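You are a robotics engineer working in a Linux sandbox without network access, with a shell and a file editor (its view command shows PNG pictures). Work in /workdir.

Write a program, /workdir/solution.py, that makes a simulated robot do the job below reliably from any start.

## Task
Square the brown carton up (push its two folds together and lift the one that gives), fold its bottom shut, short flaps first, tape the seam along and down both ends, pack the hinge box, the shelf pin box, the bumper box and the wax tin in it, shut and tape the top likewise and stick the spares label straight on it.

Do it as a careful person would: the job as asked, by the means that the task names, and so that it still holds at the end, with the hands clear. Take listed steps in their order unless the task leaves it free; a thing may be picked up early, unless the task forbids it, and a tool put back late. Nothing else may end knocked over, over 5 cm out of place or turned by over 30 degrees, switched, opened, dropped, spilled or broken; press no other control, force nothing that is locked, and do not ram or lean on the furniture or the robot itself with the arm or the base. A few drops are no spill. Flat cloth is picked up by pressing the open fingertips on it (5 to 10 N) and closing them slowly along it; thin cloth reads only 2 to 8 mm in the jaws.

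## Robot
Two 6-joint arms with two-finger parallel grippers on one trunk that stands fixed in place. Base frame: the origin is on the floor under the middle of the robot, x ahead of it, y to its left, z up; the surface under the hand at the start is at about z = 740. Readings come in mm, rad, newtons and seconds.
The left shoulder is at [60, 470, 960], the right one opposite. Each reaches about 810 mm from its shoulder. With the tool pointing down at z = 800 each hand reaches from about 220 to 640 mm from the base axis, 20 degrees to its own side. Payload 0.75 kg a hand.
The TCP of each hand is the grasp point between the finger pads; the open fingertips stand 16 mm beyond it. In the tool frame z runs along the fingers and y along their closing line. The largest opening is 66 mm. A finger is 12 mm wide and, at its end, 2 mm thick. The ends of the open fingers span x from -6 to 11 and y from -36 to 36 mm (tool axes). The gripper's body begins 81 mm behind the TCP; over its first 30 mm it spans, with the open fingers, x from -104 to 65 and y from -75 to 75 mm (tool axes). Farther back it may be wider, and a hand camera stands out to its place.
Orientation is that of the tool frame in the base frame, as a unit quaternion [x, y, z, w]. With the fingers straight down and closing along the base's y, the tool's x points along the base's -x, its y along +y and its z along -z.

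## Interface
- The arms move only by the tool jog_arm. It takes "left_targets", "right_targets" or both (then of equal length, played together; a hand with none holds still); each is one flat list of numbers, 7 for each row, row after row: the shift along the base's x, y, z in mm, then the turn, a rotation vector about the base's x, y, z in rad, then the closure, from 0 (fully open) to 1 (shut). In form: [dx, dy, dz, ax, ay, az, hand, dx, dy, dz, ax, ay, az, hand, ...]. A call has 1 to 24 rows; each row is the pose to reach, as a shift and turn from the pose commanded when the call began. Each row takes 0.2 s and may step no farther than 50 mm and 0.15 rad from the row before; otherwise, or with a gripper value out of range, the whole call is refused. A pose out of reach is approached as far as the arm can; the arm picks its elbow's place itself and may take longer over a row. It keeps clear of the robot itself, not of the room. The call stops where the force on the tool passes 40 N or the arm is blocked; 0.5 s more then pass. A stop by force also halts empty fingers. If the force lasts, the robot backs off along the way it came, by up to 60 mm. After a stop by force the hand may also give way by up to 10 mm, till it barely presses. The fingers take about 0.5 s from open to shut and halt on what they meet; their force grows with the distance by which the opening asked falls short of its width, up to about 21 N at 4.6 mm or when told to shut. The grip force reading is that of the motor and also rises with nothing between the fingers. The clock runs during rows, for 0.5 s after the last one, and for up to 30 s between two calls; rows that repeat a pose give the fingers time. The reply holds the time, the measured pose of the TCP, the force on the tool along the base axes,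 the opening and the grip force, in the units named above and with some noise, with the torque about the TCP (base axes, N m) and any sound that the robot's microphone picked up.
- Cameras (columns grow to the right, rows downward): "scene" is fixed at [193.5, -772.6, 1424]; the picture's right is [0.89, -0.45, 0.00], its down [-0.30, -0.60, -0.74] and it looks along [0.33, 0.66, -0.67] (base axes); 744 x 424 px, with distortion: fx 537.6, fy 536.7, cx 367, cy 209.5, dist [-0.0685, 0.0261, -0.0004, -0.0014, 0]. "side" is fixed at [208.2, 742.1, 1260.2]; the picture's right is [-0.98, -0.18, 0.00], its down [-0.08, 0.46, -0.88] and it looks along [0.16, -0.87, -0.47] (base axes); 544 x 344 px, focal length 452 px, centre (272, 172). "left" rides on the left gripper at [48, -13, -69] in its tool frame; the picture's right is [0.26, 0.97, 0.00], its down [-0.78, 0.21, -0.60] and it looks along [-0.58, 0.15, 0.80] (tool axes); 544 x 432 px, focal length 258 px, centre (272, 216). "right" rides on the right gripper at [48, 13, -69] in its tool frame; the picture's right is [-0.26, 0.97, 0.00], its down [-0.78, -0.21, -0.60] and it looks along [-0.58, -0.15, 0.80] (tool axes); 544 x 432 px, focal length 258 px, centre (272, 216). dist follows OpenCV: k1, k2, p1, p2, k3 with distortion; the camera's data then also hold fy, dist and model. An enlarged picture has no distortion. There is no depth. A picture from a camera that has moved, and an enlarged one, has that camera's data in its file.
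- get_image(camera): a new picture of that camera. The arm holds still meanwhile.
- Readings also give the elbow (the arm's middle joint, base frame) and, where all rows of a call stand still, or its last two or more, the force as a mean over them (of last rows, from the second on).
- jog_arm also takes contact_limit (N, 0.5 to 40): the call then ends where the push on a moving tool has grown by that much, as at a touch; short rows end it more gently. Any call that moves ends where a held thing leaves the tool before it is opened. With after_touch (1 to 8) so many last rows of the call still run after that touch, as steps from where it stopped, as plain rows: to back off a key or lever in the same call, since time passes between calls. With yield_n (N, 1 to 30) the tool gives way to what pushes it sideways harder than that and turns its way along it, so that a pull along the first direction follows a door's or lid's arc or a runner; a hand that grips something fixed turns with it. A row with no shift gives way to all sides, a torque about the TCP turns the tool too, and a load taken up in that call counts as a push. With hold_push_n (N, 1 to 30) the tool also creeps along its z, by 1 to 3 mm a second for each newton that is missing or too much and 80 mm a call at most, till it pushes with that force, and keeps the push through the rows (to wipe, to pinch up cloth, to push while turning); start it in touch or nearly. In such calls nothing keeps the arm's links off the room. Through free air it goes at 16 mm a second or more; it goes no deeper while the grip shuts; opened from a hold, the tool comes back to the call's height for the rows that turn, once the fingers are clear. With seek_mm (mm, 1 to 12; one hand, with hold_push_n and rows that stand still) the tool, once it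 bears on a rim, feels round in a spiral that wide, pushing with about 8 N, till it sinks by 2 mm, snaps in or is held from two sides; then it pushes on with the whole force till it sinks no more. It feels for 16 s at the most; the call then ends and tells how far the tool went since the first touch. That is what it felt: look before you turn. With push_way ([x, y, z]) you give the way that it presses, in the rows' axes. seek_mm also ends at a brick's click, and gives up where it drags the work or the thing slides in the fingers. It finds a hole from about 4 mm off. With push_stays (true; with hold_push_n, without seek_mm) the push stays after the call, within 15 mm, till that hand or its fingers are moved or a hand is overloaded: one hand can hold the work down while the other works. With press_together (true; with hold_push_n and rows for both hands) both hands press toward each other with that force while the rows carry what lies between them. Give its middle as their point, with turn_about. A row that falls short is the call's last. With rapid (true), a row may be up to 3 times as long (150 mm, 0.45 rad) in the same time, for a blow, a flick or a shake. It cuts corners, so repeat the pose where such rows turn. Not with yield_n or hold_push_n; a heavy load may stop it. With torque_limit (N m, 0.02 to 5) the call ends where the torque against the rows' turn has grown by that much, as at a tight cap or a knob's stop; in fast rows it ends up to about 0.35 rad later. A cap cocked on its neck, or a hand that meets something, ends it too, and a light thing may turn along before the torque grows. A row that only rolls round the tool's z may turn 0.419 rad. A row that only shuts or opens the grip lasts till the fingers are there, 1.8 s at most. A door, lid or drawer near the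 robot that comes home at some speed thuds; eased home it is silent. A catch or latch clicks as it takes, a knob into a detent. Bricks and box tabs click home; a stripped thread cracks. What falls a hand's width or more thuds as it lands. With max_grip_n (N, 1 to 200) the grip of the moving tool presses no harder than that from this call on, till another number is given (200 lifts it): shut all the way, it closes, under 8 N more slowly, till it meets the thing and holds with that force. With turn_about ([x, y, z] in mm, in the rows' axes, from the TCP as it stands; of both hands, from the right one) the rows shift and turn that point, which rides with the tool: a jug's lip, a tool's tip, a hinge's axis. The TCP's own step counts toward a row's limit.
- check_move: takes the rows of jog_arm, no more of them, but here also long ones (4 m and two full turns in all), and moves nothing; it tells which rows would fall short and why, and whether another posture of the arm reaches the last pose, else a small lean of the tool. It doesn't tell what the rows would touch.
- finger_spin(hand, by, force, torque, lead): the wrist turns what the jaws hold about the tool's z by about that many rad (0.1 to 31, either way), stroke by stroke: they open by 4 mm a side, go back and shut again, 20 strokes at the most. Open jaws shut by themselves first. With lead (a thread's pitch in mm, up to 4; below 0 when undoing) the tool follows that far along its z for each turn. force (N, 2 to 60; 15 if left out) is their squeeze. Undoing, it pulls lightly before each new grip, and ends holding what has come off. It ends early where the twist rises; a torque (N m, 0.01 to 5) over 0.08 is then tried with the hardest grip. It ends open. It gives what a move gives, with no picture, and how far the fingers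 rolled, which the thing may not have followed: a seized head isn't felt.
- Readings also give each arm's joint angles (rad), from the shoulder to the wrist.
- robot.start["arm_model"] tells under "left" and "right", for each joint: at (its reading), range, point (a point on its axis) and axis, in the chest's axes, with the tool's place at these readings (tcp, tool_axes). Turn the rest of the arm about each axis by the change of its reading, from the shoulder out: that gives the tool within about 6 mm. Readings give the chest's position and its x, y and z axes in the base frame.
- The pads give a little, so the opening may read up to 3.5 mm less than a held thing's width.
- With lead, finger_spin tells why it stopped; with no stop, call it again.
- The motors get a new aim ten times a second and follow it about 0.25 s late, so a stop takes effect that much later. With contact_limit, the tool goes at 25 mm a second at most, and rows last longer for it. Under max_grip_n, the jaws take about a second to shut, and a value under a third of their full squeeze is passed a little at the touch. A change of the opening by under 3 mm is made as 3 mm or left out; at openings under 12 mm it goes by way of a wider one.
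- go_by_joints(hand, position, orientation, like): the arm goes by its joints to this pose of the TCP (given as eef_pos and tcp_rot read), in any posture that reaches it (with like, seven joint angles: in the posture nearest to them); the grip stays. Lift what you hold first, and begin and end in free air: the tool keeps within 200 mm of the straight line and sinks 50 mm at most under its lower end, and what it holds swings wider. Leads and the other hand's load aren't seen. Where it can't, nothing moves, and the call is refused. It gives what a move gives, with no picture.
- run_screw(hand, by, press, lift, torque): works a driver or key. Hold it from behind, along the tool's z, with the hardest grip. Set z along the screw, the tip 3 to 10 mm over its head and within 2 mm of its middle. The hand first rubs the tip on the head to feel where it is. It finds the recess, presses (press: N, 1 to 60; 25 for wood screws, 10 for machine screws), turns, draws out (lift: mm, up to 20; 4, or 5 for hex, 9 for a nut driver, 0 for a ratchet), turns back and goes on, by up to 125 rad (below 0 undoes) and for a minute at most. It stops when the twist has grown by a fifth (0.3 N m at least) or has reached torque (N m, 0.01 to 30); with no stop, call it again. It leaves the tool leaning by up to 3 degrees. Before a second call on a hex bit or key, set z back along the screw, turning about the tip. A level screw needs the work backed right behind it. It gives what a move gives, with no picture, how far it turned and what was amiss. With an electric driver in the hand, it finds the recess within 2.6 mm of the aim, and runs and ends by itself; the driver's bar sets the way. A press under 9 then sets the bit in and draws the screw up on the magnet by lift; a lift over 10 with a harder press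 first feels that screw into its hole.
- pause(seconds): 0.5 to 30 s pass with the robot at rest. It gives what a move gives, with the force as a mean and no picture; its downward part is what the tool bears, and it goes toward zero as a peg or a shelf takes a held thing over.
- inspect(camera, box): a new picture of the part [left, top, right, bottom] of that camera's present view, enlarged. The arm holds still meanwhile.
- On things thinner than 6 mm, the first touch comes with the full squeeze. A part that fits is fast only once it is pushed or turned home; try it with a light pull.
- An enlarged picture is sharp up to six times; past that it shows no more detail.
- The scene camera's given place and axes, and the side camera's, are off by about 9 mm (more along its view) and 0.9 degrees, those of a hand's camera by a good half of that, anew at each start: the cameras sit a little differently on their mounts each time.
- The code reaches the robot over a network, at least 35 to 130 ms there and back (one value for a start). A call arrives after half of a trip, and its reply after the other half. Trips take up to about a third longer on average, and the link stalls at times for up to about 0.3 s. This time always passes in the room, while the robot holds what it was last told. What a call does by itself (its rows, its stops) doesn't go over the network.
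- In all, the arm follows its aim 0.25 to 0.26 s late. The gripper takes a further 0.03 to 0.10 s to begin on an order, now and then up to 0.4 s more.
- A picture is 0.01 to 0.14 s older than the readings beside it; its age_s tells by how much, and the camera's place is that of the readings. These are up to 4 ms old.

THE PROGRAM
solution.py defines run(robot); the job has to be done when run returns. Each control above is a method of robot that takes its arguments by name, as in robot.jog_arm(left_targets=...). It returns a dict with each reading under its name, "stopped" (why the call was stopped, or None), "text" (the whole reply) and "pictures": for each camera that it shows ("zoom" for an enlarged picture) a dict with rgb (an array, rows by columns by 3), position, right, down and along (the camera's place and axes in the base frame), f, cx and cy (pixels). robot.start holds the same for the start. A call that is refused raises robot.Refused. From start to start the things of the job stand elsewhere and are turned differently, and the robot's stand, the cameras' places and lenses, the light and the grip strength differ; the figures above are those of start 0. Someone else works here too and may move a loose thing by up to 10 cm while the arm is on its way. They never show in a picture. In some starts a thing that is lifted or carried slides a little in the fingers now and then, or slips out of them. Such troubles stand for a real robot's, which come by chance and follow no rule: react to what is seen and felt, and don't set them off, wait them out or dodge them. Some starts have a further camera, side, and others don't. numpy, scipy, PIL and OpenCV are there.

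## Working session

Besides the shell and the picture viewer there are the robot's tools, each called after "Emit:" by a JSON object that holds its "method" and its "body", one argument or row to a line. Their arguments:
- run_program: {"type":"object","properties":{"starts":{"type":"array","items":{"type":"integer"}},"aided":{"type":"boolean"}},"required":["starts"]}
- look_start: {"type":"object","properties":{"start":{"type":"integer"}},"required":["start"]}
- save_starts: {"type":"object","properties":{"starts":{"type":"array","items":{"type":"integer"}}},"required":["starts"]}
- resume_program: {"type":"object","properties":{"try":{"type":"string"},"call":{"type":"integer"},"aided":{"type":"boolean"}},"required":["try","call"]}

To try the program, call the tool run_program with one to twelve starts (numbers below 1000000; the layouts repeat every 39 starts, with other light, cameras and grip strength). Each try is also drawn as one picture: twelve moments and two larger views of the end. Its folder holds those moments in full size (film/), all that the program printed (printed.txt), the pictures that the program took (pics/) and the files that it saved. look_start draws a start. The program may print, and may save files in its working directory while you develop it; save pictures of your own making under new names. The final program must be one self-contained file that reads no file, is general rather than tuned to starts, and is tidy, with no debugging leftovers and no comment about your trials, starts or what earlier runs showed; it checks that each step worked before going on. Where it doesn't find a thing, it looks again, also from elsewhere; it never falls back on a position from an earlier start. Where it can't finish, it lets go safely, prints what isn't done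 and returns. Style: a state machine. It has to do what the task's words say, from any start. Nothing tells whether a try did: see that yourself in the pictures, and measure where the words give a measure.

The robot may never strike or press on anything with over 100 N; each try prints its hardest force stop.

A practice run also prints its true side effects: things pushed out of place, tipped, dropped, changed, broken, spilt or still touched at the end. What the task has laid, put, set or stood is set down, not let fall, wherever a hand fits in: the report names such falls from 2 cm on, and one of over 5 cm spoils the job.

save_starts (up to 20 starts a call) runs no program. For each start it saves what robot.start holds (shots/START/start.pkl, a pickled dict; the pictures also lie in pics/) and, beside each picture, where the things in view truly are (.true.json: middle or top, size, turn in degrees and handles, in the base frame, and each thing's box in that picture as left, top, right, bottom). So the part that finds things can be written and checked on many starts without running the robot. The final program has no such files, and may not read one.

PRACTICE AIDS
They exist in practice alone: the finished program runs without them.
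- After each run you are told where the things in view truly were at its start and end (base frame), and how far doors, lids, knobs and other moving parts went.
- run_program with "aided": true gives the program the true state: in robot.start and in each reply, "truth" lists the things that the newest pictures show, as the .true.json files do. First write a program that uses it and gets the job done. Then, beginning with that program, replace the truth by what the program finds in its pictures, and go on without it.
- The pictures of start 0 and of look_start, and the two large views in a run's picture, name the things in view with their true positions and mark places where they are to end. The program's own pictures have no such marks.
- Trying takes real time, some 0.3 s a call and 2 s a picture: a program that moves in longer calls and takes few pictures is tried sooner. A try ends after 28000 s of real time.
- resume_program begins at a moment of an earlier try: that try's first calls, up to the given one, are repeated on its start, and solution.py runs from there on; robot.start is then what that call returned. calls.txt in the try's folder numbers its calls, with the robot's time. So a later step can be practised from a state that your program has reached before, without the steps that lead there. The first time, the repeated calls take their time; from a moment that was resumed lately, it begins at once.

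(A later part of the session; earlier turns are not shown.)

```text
truly, at the start (base frame, mm): brown carton middle [326.0, -64.0, 742.0], turned -87.0 degrees; hinge box middle [404.0, 132.0, 760.0], turned 45.0 degrees; brown carton inside top [282.0, -66.0, 828.0], turned -87.0 degrees; shelf pin box middle [295.0, 187.0, 755.0], turned -178.0 degrees; bumper box middle [318.0, 398.0, 752.0], turned -156.0 degrees; wax tin middle [397.0, 272.0, 757.0], turned -55.0 degrees; spares label middle [599.0, 154.0, 815.0], turned -52.0 degrees; brown carton left wall middle [324.0, -29.0, 749.0], turned to 2.0 degrees (shut 90.0, open 0.0); brown carton left top flap middle [414.0, -24.0, 749.0], turned to 0.0 degrees (shut 90.0, open 0.0); brown carton front top flap middle [420.0, -58.0, 742.0], turned to 0.0 degrees (shut 90.0, open 0.0); brown carton left bottom flap middle [235.0, -34.0, 749.0], turned to 0.0 degrees (shut 90.0, open 0.0); brown carton front bottom flap middle [233.0, -69.0, 742.0], turned to 0.0 degrees (shut 90.0, open 0.0); brown carton back wall middle [336.0, -233.0, 752.0], turned to 178.0 degrees (shut 90.0, open 0.0); brown carton back top flap middle [430.0, -228.0, 752.0], turned to 0.0 degrees (shut 90.0, open 0.0); brown carton back bottom flap middle [242.0, -239.0, 752.0], turned to 0.0 degrees (shut 90.0, open 0.0); brown carton right wall middle [338.0, -269.0, 745.0], turned to 2.0 degrees (shut 90.0, open 0.0)
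truly, at the end (base frame, mm): brown carton middle [398.0, -148.0, 792.0], turned -87.0 degrees; hinge box middle [293.0, -151.0, 763.0], turned -177.0 degrees; brown carton inside top [311.0, -152.0, 748.0], turned -87.0 degrees; shelf pin box middle [333.0, -149.0, 798.0], turned 3.0 degrees; bumper box middle [330.0, -148.0, 826.0], turned 3.0 degrees; wax tin middle [262.0, -154.0, 800.0], turned 128.0 degrees; spares label middle [265.0, -145.0, 845.0], turned -177.0 degrees; brown carton right top flap middle [317.0, -228.0, 837.0], turned to 92.4 degrees (shut 90.0, open 0.0); red tape gun middle [491.0, -412.0, 769.0], turned -4.0 degrees; brown carton right wall middle [317.0, -271.0, 792.0], turned to 92.0 degrees (shut 90.0, open 0.0); packing tape roll middle [410.0, -643.0, 764.0], turned 90.0 degrees; brown carton front top flap middle [355.0, -150.0, 843.0], turned to 90.3 degrees (shut 90.0, open 0.0); brown carton back top flap middle [268.0, -149.0, 843.0], turned to 90.3 degrees (shut 90.0, open 0.0)
truly, parts that move: brown carton left wall turns from 90 (shut) to 0 (open) degrees: 2 at the start, 2 to 135 on the way, 92 at the end; brown carton left top flap turns from 90 (shut) to 0 (open) degrees: 0 at the start, 0 to 152.2 on the way, 92.5 at the end; brown carton front top flap turns from 90 (shut) to 0 (open) degrees: 0 at the start, -82.8 to 90.4 on the way, 90.3 at the end; brown carton left bottom flap turns from 90 (shut) to 0 (open) degrees: 0 at the start, 0 to 152.9 on the way, 89.7 at the end; brown carton front bottom flap turns from 90 (shut) to 0 (open) degrees: 0 at the start, -0.1 to 90.4 on the way, 90 at the end; brown carton back wall turns from 90 (shut) to 0 (open) degrees: 178 at the start, 45 to 178 on the way, 88 at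 the end; brown carton back top flap turns from 90 (shut) to 0 (open) degrees: 0 at the start, -81.6 to 90.4 on the way, 90.3 at the end; brown carton back bottom flap turns from 90 (shut) to 0 (open) degrees: 0 at the start, -2.8 to 90.4 on the way, 90 at the end

start 246: the program ran to its end; ended at 1382 s after 713 calls; force stops 0; side effects: none; picture: runs/148_start246/film.png
truly, at the start (base frame, mm): brown carton middle [460.0, -98.0, 742.0], turned -90.0 degrees; hinge box middle [332.0, 81.0, 760.0], turned -42.0 degrees; brown carton inside top [415.0, -98.0, 828.0], turned -90.0 degrees; shelf pin box middle [522.0, 83.0, 755.0], turned 177.0 degrees; bumper box middle [494.0, 214.0, 752.0], turned -110.0 degrees; wax tin middle [324.0, 286.0, 757.0], turned 89.0 degrees; spares label middle [605.0, 142.0, 815.0], turned -90.0 degrees; brown carton left bottom flap middle [370.0, -63.0, 749.0], turned to 0.0 degrees (shut 90.0, open 0.0); brown carton front bottom flap middle [366.0, -98.0, 742.0], turned to 0.0 degrees (shut 90.0, open 0.0); brown carton left wall middle [460.0, -63.0, 749.0], turned to 2.0 degrees (shut 90.0, open 0.0); brown carton back bottom flap middle [366.0, -268.0, 752.0], turned to 0.0 degrees (shut 90.0, open 0.0); brown carton right bottom flap middle [370.0, -303.0, 745.0], turned to -0.0 degrees (shut 90.0, open 0.0); brown carton back wall middle [460.0, -268.0, 752.0], turned to 178.0 degrees (shut 90.0, open 0.0); brown carton left top flap middle [550.0, -63.0, 749.0], turned to 0.0 degrees (shut 90.0, open 0.0); brown carton front top flap middle [554.0, -98.0, 742.0], turned to 0.0 degrees (shut 90.0, open 0.0); brown carton right wall middle [460.0, -303.0, 745.0], turned to 2.0 degrees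 (shut 90.0, open 0.0)
truly, at the end (base frame, mm): brown carton middle [466.0, -157.0, 792.0], turned -89.0 degrees; hinge box middle [365.0, -157.0, 763.0], turned -179.0 degrees; brown carton inside top [380.0, -159.0, 748.0], turned -89.0 degrees; shelf pin box middle [403.0, -156.0, 798.0], turned 1.0 degrees; bumper box middle [401.0, -156.0, 826.0], turned 2.0 degrees; wax tin middle [333.0, -159.0, 800.0], turned -89.0 degrees; spares label middle [336.0, -152.0, 845.0], turned -180.0 degrees; brown carton right top flap middle [383.0, -235.0, 837.0], turned to 92.7 degrees (shut 90.0, open 0.0); red tape gun middle [474.0, -532.0, 769.0], turned 9.0 degrees; brown carton right wall middle [382.0, -278.0, 792.0], turned to 92.0 degrees (shut 90.0, open 0.0); brown carton front top flap middle [423.0, -158.0, 843.0], turned to 90.3 degrees (shut 90.0, open 0.0); brown carton back top flap middle [336.0, -154.0, 843.0], turned to 90.3 degrees (shut 90.0, open 0.0); packing tape roll middle [460.0, -693.0, 764.0], turned 90.0 degrees; brown carton right bottom flap middle [383.0, -235.0, 745.0], turned to 89.7 degrees (shut 90.0, open 0.0)
truly, parts that move: brown carton left bottom flap turns from 90 (shut) to 0 (open) degrees: 0 at the start, 0 to 148.7 on the way, 89.7 at the end; brown carton front bottom flap turns from 90 (shut) to 0 (open) degrees: 0 at the start, 0 to 90.3 on the way, 90 at the end; brown carton left wall turns from 90 (shut) to 0 (open) degrees: 2 at the start, 2 to 135 on the way, 92 at the end; brown carton back bottom flap turns from 90 (shut) to 0 (open) degrees: 0 at the start, -0.2 to 90.3 on the way, 90 at the end; brown carton right bottom flap turns from 90 (shut) to 0 (open) degrees: -0 at the start, -0 to 152.7 on the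 way, 89.7 at the end; brown carton back wall turns from 90 (shut) to 0 (open) degrees: 178 at the start, 45 to 178 on the way, 88 at the end; brown carton left top flap turns from 90 (shut) to 0 (open) degrees: 0 at the start, 0 to 152 on the way, 92.4 at the end; brown carton front top flap turns from 90 (shut) to 0 (open) degrees: 0 at the start, -81.3 to 90.4 on the way, 90.3 at the end

start 247: the program ran to its end; ended at 1404 s after 745 calls; force stops 0; side effects: none; picture: runs/148_start247/film.png
truly, at the start (base frame, mm): brown carton middle [390.0, -40.0, 742.0], turned -102.0 degrees; hinge box middle [465.0, 162.0, 760.0], turned -52.0 degrees; brown carton inside top [347.0, -31.0, 828.0], turned -102.0 degrees; shelf pin box middle [318.0, 239.0, 755.0], turned -144.0 degrees; bumper box middle [490.0, 306.0, 752.0], turned 113.0 degrees; wax tin middle [594.0, 19.0, 757.0], turned -2.0 degrees; spares label middle [586.0, 192.0, 815.0], turned -96.0 degrees; brown carton front bottom flap middle [298.0, -21.0, 742.0], turned to 0.0 degrees (shut 90.0, open 0.0); brown carton left bottom flap middle [310.0, 13.0, 749.0], turned to 0.0 degrees (shut 90.0, open 0.0); brown carton back bottom flap middle [263.0, -187.0, 752.0], turned to 0.0 degrees (shut 90.0, open 0.0); brown carton left wall middle [397.0, -6.0, 749.0], turned to 2.0 degrees (shut 90.0, open 0.0); brown carton back wall middle [355.0, -206.0, 752.0], turned to 178.0 degrees (shut 90.0, open 0.0); brown carton right bottom flap middle [260.0, -222.0, 745.0], turned to -0.0 degrees (shut 90.0, open 0.0); brown carton right wall middle [347.0, -241.0, 745.0], turned to 2.0 degrees (shut 90.0, open 0.0); brown carton left top flap middle [485.0, -24.0, 749.0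], turned to 0.0 degrees (shut 90.0, open 0.0); brown carton front top flap middle [482.0, -60.0, 742.0], turned to 0.0 degrees (shut 90.0, open 0.0)
truly, at the end (base frame, mm): brown carton middle [434.0, -157.0, 792.0], turned -89.0 degrees; hinge box middle [333.0, -153.0, 763.0], turned -179.0 degrees; brown carton inside top [348.0, -158.0, 748.0], turned -89.0 degrees; shelf pin box middle [372.0, -155.0, 798.0], turned 1.0 degrees; bumper box middle [368.0, -155.0, 826.0], turned -178.0 degrees; wax tin middle [300.0, -155.0, 800.0], turned -178.0 degrees; spares label middle [308.0, -148.0, 845.0], turned -179.0 degrees; brown carton right top flap middle [351.0, -234.0, 838.0], turned to 91.4 degrees (shut 90.0, open 0.0); red tape gun middle [474.0, -424.0, 769.0], turned 17.0 degrees; brown carton right wall middle [350.0, -277.0, 792.0], turned to 92.0 degrees (shut 90.0, open 0.0); packing tape roll middle [410.0, -643.0, 764.0], turned 90.0 degrees; brown carton front top flap middle [391.0, -158.0, 843.0], turned to 90.3 degrees (shut 90.0, open 0.0); brown carton back top flap middle [304.0, -153.0, 843.0], turned to 90.3 degrees (shut 90.0, open 0.0); brown carton right bottom flap middle [351.0, -234.0, 745.0], turned to 89.7 degrees (shut 90.0, open 0.0)
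truly, parts that move: brown carton front bottom flap turns from 90 (shut) to 0 (open) degrees: 0 at the start, 0 to 90.3 on the way, 90 at the end; brown carton left bottom flap turns from 90 (shut) to 0 (open) degrees: 0 at the start, 0 to 151.8 on the way, 89.7 at the end; brown carton back bottom flap turns from 90 (shut) to 0 (open) degrees: 0 at the start, -3 to 90.3 on the way, 90 at the end; brown carton left wall turns from 90 (shut) to 0 (open) degrees: 2 at the start, 2 to 135 on the way, 92 at the end; brown carton back wall turns from 90 (shut) to 0 (open) degrees: 178 at the start, 45 to 178 on the way, 88 at the end; brown carton right bottom flap turns from 90 (shut) to 0 (open) degrees: -0 at the start, -0 to 152.7 on the way, 89.7 at the end; brown carton right wall turns from 90 (shut) to 0 (open) degrees: 2 at the start, 2 to 135 on the way, 92 at the end; brown carton left top flap turns from 90 (shut) to 0 (open) degrees: 0 at the start, 0 to 152.3 on the way, 92.4 at the end
```

```bash
cd /workdir; cp -r src bak/src_148; for s in 236 238; do tail -22 runs/148_start$s/log.txt | cut -c1-190; done; for d in runs/148_*; do echo "$d: $(grep -v '^ \|^==' $d/log.txt | cut -c1-70 | sort | uniq -c | tr '\n' ';') OOR $(grep -c OOR $d/log.txt)"; done
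```

```text
== #534 t=1047 cpu 89 recover
== #536 t=1055 cpu 89 assess
  #539 seen [ 389.5 -150.5    3.8] sh 90 [90. 90.] [-41. -41.] 0 | true c[381, -154, 792] y3.8 btf=-47 ftf=-47 lBf=90 ltf=93 lw=90 rBf=90 rtf=93
== #539 t=1058 cpu 89 fold_long
fold_long: the hands find no way to do this step
== #539 t=1058 cpu 89 recover
== #541 t=1066 cpu 89 assess
  #544 seen [ 389.5 -151.     4. ] sh 90 [90. 90.] [-41. -41.] 0 | true c[381, -154, 792] y3.8 btf=-47 ftf=-47 lBf=90 ltf=93 lw=90 rBf=90 rtf=93
== #544 t=1069 cpu 90 fold_long
fold_long: the hands find no way to do this step
== #544 t=1069 cpu 90 recover
== #546 t=1077 cpu 90 assess
  #549 seen [ 390.  -150.5    4. ] sh 90 [90. 90.] [-41. -41.] 0 | true c[381, -154, 792] y3.8 btf=-47 ftf=-47 lBf=90 ltf=93 lw=90 rBf=90 rtf=93
== #549 t=1080 cpu 91 fold_long
fold_long: the hands find no way to do this step
== #549 t=1080 cpu 91 recover
== #551 t=1088 cpu 91 assess
  #554 seen [ 389.5 -150.5    4. ] sh 90 [90. 90.] [-41. -41.] 0 | true c[381, -154, 792] y3.8 btf=-47 ftf=-47 lBf=90 ltf=93 lw=90 rBf=90 rtf=93
== #554 t=1091 cpu 92 fold_long
fold_long: the hands find no way to do this step
Not done: shutting and taping the top, sticking the label on
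END failures {'fold_long': 6}
== #573 t=1083 cpu 92 recover
== #575 t=1091 cpu 92 assess
  #578 seen [ 386.5 -160.5    3.2] sh 90 [90. 90.] [-49. -49.] 0 | true c[385, -162, 792] y2.8 btf=-50 ftf=-48 lBf=90 ltf=93 lw=92 rBf=90 rtf=93
== #578 t=1094 cpu 93 fold_long
fold_long: the hands find no way to do this step
== #578 t=1094 cpu 93 recover
== #580 t=1102 cpu 93 assess
  #583 seen [ 386.5 -160.5    3.2] sh 90 [90. 90.] [-49. -49.] 0 | true c[385, -162, 792] y2.8 btf=-50 ftf=-48 lBf=90 ltf=93 lw=92 rBf=90 rtf=93
== #583 t=1105 cpu 94 fold_long
fold_long: the hands find no way to do this step
== #583 t=1105 cpu 94 recover
== #585 t=1113 cpu 94 assess
  #588 seen [ 387.  -160.5    3.5] sh 90 [90. 90.] [-49. -49.] 0 | true c[385, -162, 792] y2.8 btf=-50 ftf=-48 lBf=90 ltf=93 lw=92 rBf=90 rtf=93
== #588 t=1116 cpu 94 fold_long
fold_long: the hands find no way to do this step
== #588 t=1116 cpu 94 recover
== #590 t=1124 cpu 95 assess
  #593 seen [ 387.  -161.     3.5] sh 90 [90. 90.] [-49. -49.] 0 | true c[385, -162, 792] y2.8 btf=-50 ftf=-48 lBf=90 ltf=93 lw=92 rBf=90 rtf=93
== #593 t=1128 cpu 95 fold_long
fold_long: the hands find no way to do this step
Not done: shutting and taping the top, sticking the label on
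END failures {'fold_long': 6}
runs/148_start214:       1 END failures {};      1 The carton is packed, taped and labelled; the label is 0 degrees off t;      4 pack: the fingers do not get round the shelf pin box; OOR 1
runs/148_start236:       1 END failures {'fold_long': 6};      1 Not done: shutting and taping the top, sticking the label on;      6 fold_long: the hands find no way to do this step; OOR 0
runs/148_start237:       1 END failures {};      1 The carton is packed, taped and labelled; the label is 0 degrees off t;      1 crack: the carton does not open; OOR 1
runs/148_start238:       1 END failures {'fold_long': 6};      1 Not done: shutting and taping the top, sticking the label on;      6 fold_long: the hands find no way to do this step;      1 pack: the hinge box has been moved; OOR 2
runs/148_start239:       1 END failures {};      1 The carton is packed, taped and labelled; the label is 4 degrees off t;      1 relay: the wax tin has been moved; OOR 1
runs/148_start240:       1 END failures {};      1 The carton is packed, taped and labelled; the label is 4 degrees off t; OOR 0
runs/148_start242:       1 END failures {};      1 The carton is packed, taped and labelled; the label is 0 degrees off t;      1 relay: the wax tin has been moved; OOR 5
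runs/148_start243:       1 END failures {};      1 The carton is packed, taped and labelled; the label is 0 degrees off t; OOR 0
runs/148_start244:       1 END failures {};      1 The carton is packed, taped and labelled; the label is 0 degrees off t; OOR 0
runs/148_start245:       1 END failures {};      1 The carton is packed, taped and labelled; the label is 0 degrees off t;      1 fetch_gun: stopped in row 5 (right hand): the held thing left the tool; OOR 1
runs/148_start246:       1 END failures {};      1 The carton is packed, taped and labelled; the label is 1 degrees off t; OOR 0
runs/148_start247:       1 END failures {};      1 The carton is packed, taped and labelled; the label is 0 degrees off t;      1 fetch_gun: stopped in row 5 (right hand): the held thing left the tool; OOR 1
```

```bash
cd /workdir && cat src/g_close.py
```

```text
# ------------------------------------------------------ folding the flaps shut

class Folding(Erecting):
    """The states that move the flaps of the end that is up."""

    def short_flap(self, hand, angle, slant, off=0):
        """The hand's pose as it bends its short flap to an angle, and the way that it pushes."""
        axes, cos, sin = self.carton.pose()[1], np.cos(np.radians(angle)), np.sin(np.radians(angle))
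        side = SIDE[hand] * axes[:, 1]
        out = cos * side + sin * EZ
        reach = np.interp(angle, (45, 105), (75, 50))  # a hard push, near the crease, would buckle the open tube
        tip = self.carton.point(0, SIDE[hand] * 122, 46) + reach * (cos * EZ - sin * side) + (3 + off) * out
        R = lean(side, np.interp(angle, (0, 90, 150), (slant, 35, 16)))
        return tip_at(tip, R, np.interp(angle, (20, 60), (-6, 10))), -out

    def short_angle(self, hand):
        """How far the hand's fingertips have bent their short flap."""
        (p, R), (centre, axes) = self.pose(hand), self.carton.pose()
        _, y, z = (p + R @ vec(10, 0, 16) - centre) @ axes
        return np.degrees(np.arctan2(122 - SIDE[hand] * y, z - 46)) + 3

    def fold_short(self):
        """Bend both short flaps so far in that they spring back to level."""
        wanted = 150 + 4 * self.failures["fold_long"]

        def ways(slant, angles=range(0, 160, 26)):
            return {h: [shifted(self.short_flap(h, 0, slant, 40)[0], 60 * EZ), self.short_flap(h, 0, slant, 14)[0],
                        *(self.short_flap(h, a, slant)[0] for a in angles)] for h in HANDS}

        def bend(start, end):
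            steps = {h: [self.short_flap(h, a, slant) for a in np.linspace(start[h], end[h], 12)] for h in HANDS}
            self.move({h: [pose for pose, _ in steps[h][1:]] for h in HANDS}, 12,
                      {h: [3.5 * (end[h] > start[h]) * way for _, way in steps[h]] for h in HANDS})

        slant, postures = self.choose((50, 42, 58, 35), ways, self.obstacles(self.carton), 0.85)
        self.travel(postures, 0.85)
        self.place({h: way[1] for h, way in ways(slant).items()}, 3)
        ends = dict.fromkeys(HANDS, wanted + 3)
        bend(dict.fromkeys(HANDS, 0), ends)
        if min(map(self.short_angle, HANDS)) < wanted:
            starts, ends = ends, {h: ends[h] + np.clip(wanted + 2 - self.short_angle(h), 0.1, 15) for h in HANDS}
            bend(starts, ends)
        reached = min(map(self.short_angle, HANDS))
        self.wait(10)
        bend(ends, dict.fromkeys(HANDS, 60))
        self.move({h: [shifted(self.arms[h].aim, SIDE[h] * 50 * EY + 70 * EZ)] for h in HANDS})
        if reached < wanted - 8:
            raise Failure("a short flap does not go in far enough")
        self.carton.short = vec(90, 90)
        return self.assess

    def long_flap(self, hand, angle, style, off=0):
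        """The hand's pose as it bends its long flap to an angle, and the force that this takes."""
        far, slant, skew = style
        axes, t = self.carton.pose()[1], np.radians(angle)
        cos, sin, side = np.cos(t), np.sin(t), (1 if hand == far else -1) * axes[:, 0]
        reach, skew = np.interp(angle, (0, 60, 90), (74, 70, 62)), np.radians(np.interp(angle, (0, 45, 90), (skew, 20, 8)))
        if angle < 0:  # under the edge of a flap that leans out
            x, z = 94 - 85 * sin + off, 39.5 + 85 * cos
        else:
            x, z = 87 - reach * sin + (2 + off + 5 * cos) * cos, 50.5 + reach * cos + (2 + off) * sin
        R = lean(np.sin(skew) * side + SIDE[hand] * np.cos(skew) * axes[:, 1], slant)
        force = np.interp(angle, (0, 60, 90), (3, 4, 9)) * (-cos * side - sin * EZ)
        return tip_at(self.carton.point(0, 0, z) + x * side, R, np.interp(angle, (20, 60), (3, 10))), force

    def flare(self):
        """Bend both long flaps out, so that a hand finds room in the mouth."""
        carton = self.carton
        angles = np.linspace(0, 85, 12)

        def at(h, style, angle, off=0, up=0):
            far, slant, y = style
            axes, cos, sin = carton.pose()[1], np.cos(np.radians(angle)), np.sin(np.radians(angle))
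            side = (1 if h == far else -1) * axes[:, 0]
            inward = sin * EZ - cos * side
            tip = carton.point(0, SIDE[h] * y, 50.5 + up) + 87 * side + 68 * (sin * side + cos * EZ) + (2 + off + 6 * cos) * inward
            return tip_at(tip, lean(SIDE[h] * axes[:, 1], slant), np.interp(angle, (20, 60), (3, 10))), -3 * inward

        def ways(style):
            return {h: [at(h, style, 0, 14, 60)[0], at(h, style, 0, 14)[0], *(at(h, style, a)[0] for a in angles[::2]),
                        at(h, style, 85)[0]] for h in HANDS}

        styles = [(far, slant, y) for y in (10, 35) for slant in (35, 45, 25) for far in (RIGHT, LEFT)]
        style, postures = self.choose(styles, ways, [*self.obstacles(carton), *carton.boxes()[6:]], 0.85)
        self.travel(postures, 0.85)
        self.place({h: way[1] for h, way in ways(style).items()}, 3)
        self.move({h: [at(h, style, a)[0] for a in angles] for h in HANDS}, 12,
                  {h: [ZERO, *(at(h, style, a)[1] for a in angles)] for h in HANDS})
        self.wait(10)
        self.move({h: [*(at(h, style, a)[0] for a in (70, 55, 40)), at(h, style, 35, 15, 60)[0]] for h in HANDS}, 15, free=False)
        carton.long = vec(-50, -50)
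        return self.assess

    def on_seam(self, hand, x, y, z=0, roll=0, finger=0):
        """The hand's pose with its fingertips on the shut flaps; rolled, with only the one at this y of the tool."""
        axes = self.carton.pose()[1]
        return tip_at(self.carton.point(x, y, 52.5 + z), axes @ ry(roll) @ lean(SIDE[hand] * EY, 55), 10, finger)

    def fold_long(self):
        """Fold both long flaps down, and leave the left hand astride the seam."""
        first = min(self.carton.long.min() - 12, -56) if self.carton.floored or self.carton.long.min() < -8 else 0
        angles = np.linspace(first, 90, int((90 - first) / 7.5) + 1)

        def ways(style):
            return {h: [shifted(self.long_flap(h, first, style, 20)[0], 60 * EZ), self.long_flap(h, first, style, 12)[0],
                        *(self.long_flap(h, a, style)[0] for a in (*angles[::3], 90))] for h in HANDS}

        styles = [(far, slant, skew) for skew in (28, 15) for slant in (55, 63, 45) for far in (RIGHT, LEFT)]
        style, postures = self.choose(styles, ways, self.obstacles(self.carton), 0.85)
        self.travel(postures, 0.85)
        self.place({h: way[1] for h, way in ways(style).items()}, 3)
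        for part in (angles[angles < 48], angles[angles > 40]):
            steps = {h: [self.long_flap(h, a, style) for a in part] for h in HANDS}
            self.move({h: [pose for pose, _ in steps[h][1:]] for h in HANDS}, 12, {h: [force for _, force in steps[h]] for h in HANDS})
            if max(apart(self.pose(h), self.arms[h].aim)[0] for h in HANDS) > 24:
                self.move({h: [self.long_flap(h, a, style, 12)[0] for a in (min(part[-1] - 40, 45), 0)] for h in HANDS}, 12, free=False)
                self.carton.short = vec(75, 75)
                raise Failure("the long flaps jam")
        side = 1 if style[0] == RIGHT else -1
        self.move({LEFT: [self.on_seam(LEFT, -28 * side, 55, 0, -12 * side, -5 * side)], RIGHT: [self.on_seam(RIGHT, 28 * side, -30)]},
                  12, {LEFT: -9 * EZ, RIGHT: -10 * EZ})
        for opening in (28, 46, 66):  # one finger keeps its flap down while the other passes over the seam
            self.arms[LEFT].grip = closure(opening)
            self.move({LEFT: [self.on_seam(LEFT, -33 * side, 55, 0, -12 * side, -opening / 2 * side)]}, 10, {LEFT: -9 * EZ})
        self.move({LEFT: [self.on_seam(LEFT, 0, 55)]}, 8, {LEFT: [-9 * EZ, -18 * EZ]})
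        self.lift_off({RIGHT: [25 * EZ, vec(0, -100, 110)]}, 25)
        self.carton.long, self.carton.credit[:], self.tape[:] = vec(90, 90), 0, False
        return self.check_seam
```

```bash
cd /workdir && wc -l src/*.py && cat src/g_close.py && cat src/z_job.py
```

```text
   404 src/a_core.py
   280 src/b_vision.py
   388 src/c_world.py
   130 src/d_worker.py
   352 src/e_prepare.py
   396 src/f_erect.py
   130 src/g_close.py
   177 src/h_tape.py
    99 src/i_pack.py
   124 src/j_label.py
   147 src/z_job.py
  2627 total


# ------------------------------------------------------ folding the flaps shut

class Folding(Erecting):
    """The states that move the flaps of the end that is up."""

    def short_flap(self, hand, angle, slant, off=0):
        """The hand's pose as it bends its short flap to an angle, and the way that it pushes."""
        axes, cos, sin = self.carton.pose()[1], np.cos(np.radians(angle)), np.sin(np.radians(angle))
        side = SIDE[hand] * axes[:, 1]
        out = cos * side + sin * EZ
        reach = np.interp(angle, (45, 105), (75, 50))  # a hard push, near the crease, would buckle the open tube
        tip = self.carton.point(0, SIDE[hand] * 122, 46) + reach * (cos * EZ - sin * side) + (3 + off) * out
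        R = lean(side, np.interp(angle, (0, 90, 150), (slant, 35, 16)))
        return tip_at(tip, R, np.interp(angle, (20, 60), (-6, 10))), -out

    def short_angle(self, hand):
        """How far the hand's fingertips have bent their short flap."""
        (p, R), (centre, axes) = self.pose(hand), self.carton.pose()
        _, y, z = (p + R @ vec(10, 0, 16) - centre) @ axes
        return np.degrees(np.arctan2(122 - SIDE[hand] * y, z - 46)) + 3

    def fold_short(self):
        """Bend both short flaps so far in that they spring back to level."""
        wanted = 150 + 4 * self.failures["fold_long"]

        def ways(slant, angles=range(0, 160, 26)):
            return {h: [shifted(self.short_flap(h, 0, slant, 40)[0], 60 * EZ), self.short_flap(h, 0, slant, 14)[0],
                        *(self.short_flap(h, a, slant)[0] for a in angles)] for h in HANDS}

        def bend(start, end):
            steps = {h: [self.short_flap(h, a, slant) for a in np.linspace(start[h], end[h], 12)] for h in HANDS}
            self.move({h: [pose for pose, _ in steps[h][1:]] for h in HANDS}, 12,
                      {h: [3.5 * (end[h] > start[h]) * way for _, way in steps[h]] for h in HANDS})

        slant, postures = self.choose((50, 42, 58, 35), ways, self.obstacles(self.carton), 0.85)
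        self.travel(postures, 0.85)
        self.place({h: way[1] for h, way in ways(slant).items()}, 3)
        ends = dict.fromkeys(HANDS, wanted + 3)
        bend(dict.fromkeys(HANDS, 0), ends)
        if min(map(self.short_angle, HANDS)) < wanted:
            starts, ends = ends, {h: ends[h] + np.clip(wanted + 2 - self.short_angle(h), 0.1, 15) for h in HANDS}
            bend(starts, ends)
        reached = min(map(self.short_angle, HANDS))
        self.wait(10)
        bend(ends, dict.fromkeys(HANDS, 60))
        self.move({h: [shifted(self.arms[h].aim, SIDE[h] * 50 * EY + 70 * EZ)] for h in HANDS})
        if reached < wanted - 8:
            raise Failure("a short flap does not go in far enough")
        self.carton.short = vec(90, 90)
        return self.assess

    def long_flap(self, hand, angle, style, off=0):
        """The hand's pose as it bends its long flap to an angle, and the force that this takes."""
        far, slant, skew = style
        axes, t = self.carton.pose()[1], np.radians(angle)
        cos, sin, side = np.cos(t), np.sin(t), (1 if hand == far else -1) * axes[:, 0]
        reach, skew = np.interp(angle, (0, 60, 90), (74, 70, 62)), np.radians(np.interp(angle, (0, 45, 90), (skew, 20, 8)))
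        if angle < 0:  # under the edge of a flap that leans out
            x, z = 94 - 85 * sin + off, 39.5 + 85 * cos
        else:
            x, z = 87 - reach * sin + (2 + off + 5 * cos) * cos, 50.5 + reach * cos + (2 + off) * sin
        R = lean(np.sin(skew) * side + SIDE[hand] * np.cos(skew) * axes[:, 1], slant)
        force = np.interp(angle, (0, 60, 90), (3, 4, 9)) * (-cos * side - sin * EZ)
        return tip_at(self.carton.point(0, 0, z) + x * side, R, np.interp(angle, (20, 60), (3, 10))), force

    def flare(self):
        """Bend both long flaps out, so that a hand finds room in the mouth."""
        carton = self.carton
        angles = np.linspace(0, 85, 12)

        def at(h, style, angle, off=0, up=0):
            far, slant, y = style
            axes, cos, sin = carton.pose()[1], np.cos(np.radians(angle)), np.sin(np.radians(angle))
            side = (1 if h == far else -1) * axes[:, 0]
            inward = sin * EZ - cos * side
            tip = carton.point(0, SIDE[h] * y, 50.5 + up) + 87 * side + 68 * (sin * side + cos * EZ) + (2 + off + 6 * cos) * inward
            return tip_at(tip, lean(SIDE[h] * axes[:, 1], slant), np.interp(angle, (20, 60), (3, 10))), -3 * inward

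        def ways(style):
            return {h: [at(h, style, 0, 14, 60)[0], at(h, style, 0, 14)[0], *(at(h, style, a)[0] for a in angles[::2]),
                        at(h, style, 85)[0]] for h in HANDS}

        styles = [(far, slant, y) for y in (10, 35) for slant in (35, 45, 25) for far in (RIGHT, LEFT)]
        style, postures = self.choose(styles, ways, [*self.obstacles(carton), *carton.boxes()[6:]], 0.85)
        self.travel(postures, 0.85)
        self.place({h: way[1] for h, way in ways(style).items()}, 3)
        self.move({h: [at(h, style, a)[0] for a in angles] for h in HANDS}, 12,
                  {h: [ZERO, *(at(h, style, a)[1] for a in angles)] for h in HANDS})
        self.wait(10)
        self.move({h: [*(at(h, style, a)[0] for a in (70, 55, 40)), at(h, style, 35, 15, 60)[0]] for h in HANDS}, 15, free=False)
        carton.long = vec(-50, -50)
        return self.assess

    def on_seam(self, hand, x, y, z=0, roll=0, finger=0):
        """The hand's pose with its fingertips on the shut flaps; rolled, with only the one at this y of the tool."""
        axes = self.carton.pose()[1]
        return tip_at(self.carton.point(x, y, 52.5 + z), axes @ ry(roll) @ lean(SIDE[hand] * EY, 55), 10, finger)

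    def fold_long(self):
        """Fold both long flaps down, and leave the left hand astride the seam."""
        first = min(self.carton.long.min() - 12, -56) if self.carton.floored or self.carton.long.min() < -8 else 0
        angles = np.linspace(first, 90, int((90 - first) / 7.5) + 1)

        def ways(style):
            return {h: [shifted(self.long_flap(h, first, style, 20)[0], 60 * EZ), self.long_flap(h, first, style, 12)[0],
                        *(self.long_flap(h, a, style)[0] for a in (*angles[::3], 90))] for h in HANDS}

        styles = [(far, slant, skew) for skew in (28, 15) for slant in (55, 63, 45) for far in (RIGHT, LEFT)]
        style, postures = self.choose(styles, ways, self.obstacles(self.carton), 0.85)
        self.travel(postures, 0.85)
        self.place({h: way[1] for h, way in ways(style).items()}, 3)
        for part in (angles[angles < 48], angles[angles > 40]):
            steps = {h: [self.long_flap(h, a, style) for a in part] for h in HANDS}
            self.move({h: [pose for pose, _ in steps[h][1:]] for h in HANDS}, 12, {h: [force for _, force in steps[h]] for h in HANDS})
            if max(apart(self.pose(h), self.arms[h].aim)[0] for h in HANDS) > 24:
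                self.move({h: [self.long_flap(h, a, style, 12)[0] for a in (min(part[-1] - 40, 45), 0)] for h in HANDS}, 12, free=False)
                self.carton.short = vec(75, 75)
                raise Failure("the long flaps jam")
        side = 1 if style[0] == RIGHT else -1
        self.move({LEFT: [self.on_seam(LEFT, -28 * side, 55, 0, -12 * side, -5 * side)], RIGHT: [self.on_seam(RIGHT, 28 * side, -30)]},
                  12, {LEFT: -9 * EZ, RIGHT: -10 * EZ})
        for opening in (28, 46, 66):  # one finger keeps its flap down while the other passes over the seam
            self.arms[LEFT].grip = closure(opening)
            self.move({LEFT: [self.on_seam(LEFT, -33 * side, 55, 0, -12 * side, -opening / 2 * side)]}, 10, {LEFT: -9 * EZ})
        self.move({LEFT: [self.on_seam(LEFT, 0, 55)]}, 8, {LEFT: [-9 * EZ, -18 * EZ]})
        self.lift_off({RIGHT: [25 * EZ, vec(0, -100, 110)]}, 25)
        self.carton.long, self.carton.credit[:], self.tape[:] = vec(90, 90), 0, False
        return self.check_seam


# --------------------------------------------------------------------- the job

class Job(Labelling):
    """The state machine. A state does one step and returns the next state; most return to `assess`."""

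    MOST_STEPS, MOST_FAILURES = 200, 6

    def work(self):
        state = self.calibrate
        for _ in range(self.MOST_STEPS):
            state = self.step(state)
            if state is None:
                return
            if max(self.failures.values(), default=0) >= self.MOST_FAILURES:
                break
        self.give_up()

    def step(self, state):
        """Run a state. Whatever goes wrong in it, a refused call included, leads to `recover`."""
        try:
            return state()
        except Exception as failure:
            print(f"{state.__name__}: {failure}")
            self.failures[state.__name__] += 1
            self.progress = None
            return self.recover

    def assess(self):
        """Go on with the step that the carton needs. If that is the one just done, it has not worked."""
        state = self.needed()
        progress = state.__name__, len(self.packed), self.carton.across
        if progress == self.progress:
            self.failures[state.__name__] += 1
        elif progress not in self.reached:
            self.failures.clear()
        self.progress = progress
        self.reached.add(progress)
        return state

    def needed(self):
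        carton = self.carton
        if self.bench is None:
            return self.lay_out
        if self.flat.place is not None:
            return self.clear
        if self.label.stuck:
            return self.finish
        if self.gun.astray and self.failures["fetch_gun"] < 4:
            return self.fetch_gun
        views = self.see_carton()
        if self.sealed:
            return self.fetch_label
        if carton.lying:
            if carton.floored or carton.shear > 84 - self.failures["square"]:
                return self.stand
            return self.see_goods if self.failures["square"] else self.square
        if carton.across:
            return self.spin
        if (np.abs(carton.place - (*self.station, 0)) > (16, 16, 6)).any() and self.failures["shift"] < 2:
            return self.shift
        self.failures["shift"] = 0
        if carton.floored and self.unpacked():
            return self.flare if carton.long.max() > -30 else self.pack
        if carton.long.min() < 78:
            return self.fold_short if carton.short.min() < 85 else self.fold_long
        self.tape = carton.taped(views) | (carton.credit >= 1)
        if not self.tape[:9].all():
            return self.hold_seam
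        if not self.tape.all():
            return self.spin
        self.sealed = carton.floored
        return self.fetch_label if self.sealed else self.roll

    def recover(self):
        """After a failure: put down what the hands still hold, take them out of the work, and go on from what is to be seen."""
        if self.views or self.table is None:
            return self.calibrate
        if self.label.hold is not None:
            self.withdraw(RIGHT)
            return self.stick_label
        if self.gun.hold is not None or self.carrying:
            hand, thing, hold = self.carrying[:3] if self.carrying else (RIGHT, self.gun, self.gun.hand())
            self.grip({hand: 1}, max_grip_n=16 if self.carrying else 200)
            self.wait(1)
            if self.has(hand, thing) if self.carrying else self.has_gun():
                self.withdraw(hand)
                return self.put_back if self.carrying else self.return_gun
            p, R = held(self.pose(hand), inverse(hold))
            self.arms[hand].unload()
            self.gun.astray |= thing is self.gun
            self.lost, thing.place, self.gun.hold, self.carrying = thing, vec(*p[:2], heading(R[:, 0])), None, None
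        for h, arm in self.arms.items():
            if arm.grip == 1 and self.opening(h) > 1.5:
                self.grip({h: closure(self.opening(h) + 25)}, max_grip_n=200)
            arm.unload()
            self.withdraw(h)
        for h in (*HANDS, LEFT):
            with suppress(Failure):
                self.park(h)
        return self.seek if self.lost else self.assess

    def seek(self):
        """Find the thing that has been moved or has slipped, and see whether it has tipped over."""
        thing = self.lost
        if self.carton.place is not None:
            with suppress(Failure):
                self.see_carton()
        self.find(thing)
        if thing in self.goods and self.carton.floored and (np.abs(thing.place - self.carton.place)[:2] < (85, 120)).all():
            self.stow(thing)
        elif thing in (self.gun, *self.goods) and (rest := self.see_rest(thing)):
            self.failures["topple"] += self.rest is not None
            self.gun.astray |= thing is self.gun
            if self.failures["topple"] < 4:
                self.rest = rest
                return self.topple
        self.lost = self.rest = None
        return self.assess

    def finish(self):
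        """Make sure that the label lies on the carton, and take the hands away."""
        self.make_way(RIGHT)
        skew = self.label_skew()
        self.park(RIGHT)
        print(f"The carton is packed, taped and labelled; the label is {abs(skew):.0f} degrees off the seam.")

    def give_up(self):
        """Put down what can be put down, take the hands away, and say what is left."""
        def park():
            self.park(*HANDS)

        if (state := self.step(self.recover)) in (self.return_gun, self.put_back):
            self.step(state)
        self.step(park)
        carton = self.carton
        done = {"squaring the carton up": carton.place is not None and carton.shear > 79,
                "shutting and taping the bottom": carton.floored or self.tape.all(),
                **{f"packing the {good.name}": good in self.packed for good in self.goods},
                "shutting and taping the top": self.sealed,
                "sticking the label on": False}
        print("Not done:", ", ".join(step for step in done if not done[step]))


def run(robot):
    Job(robot).work()
```

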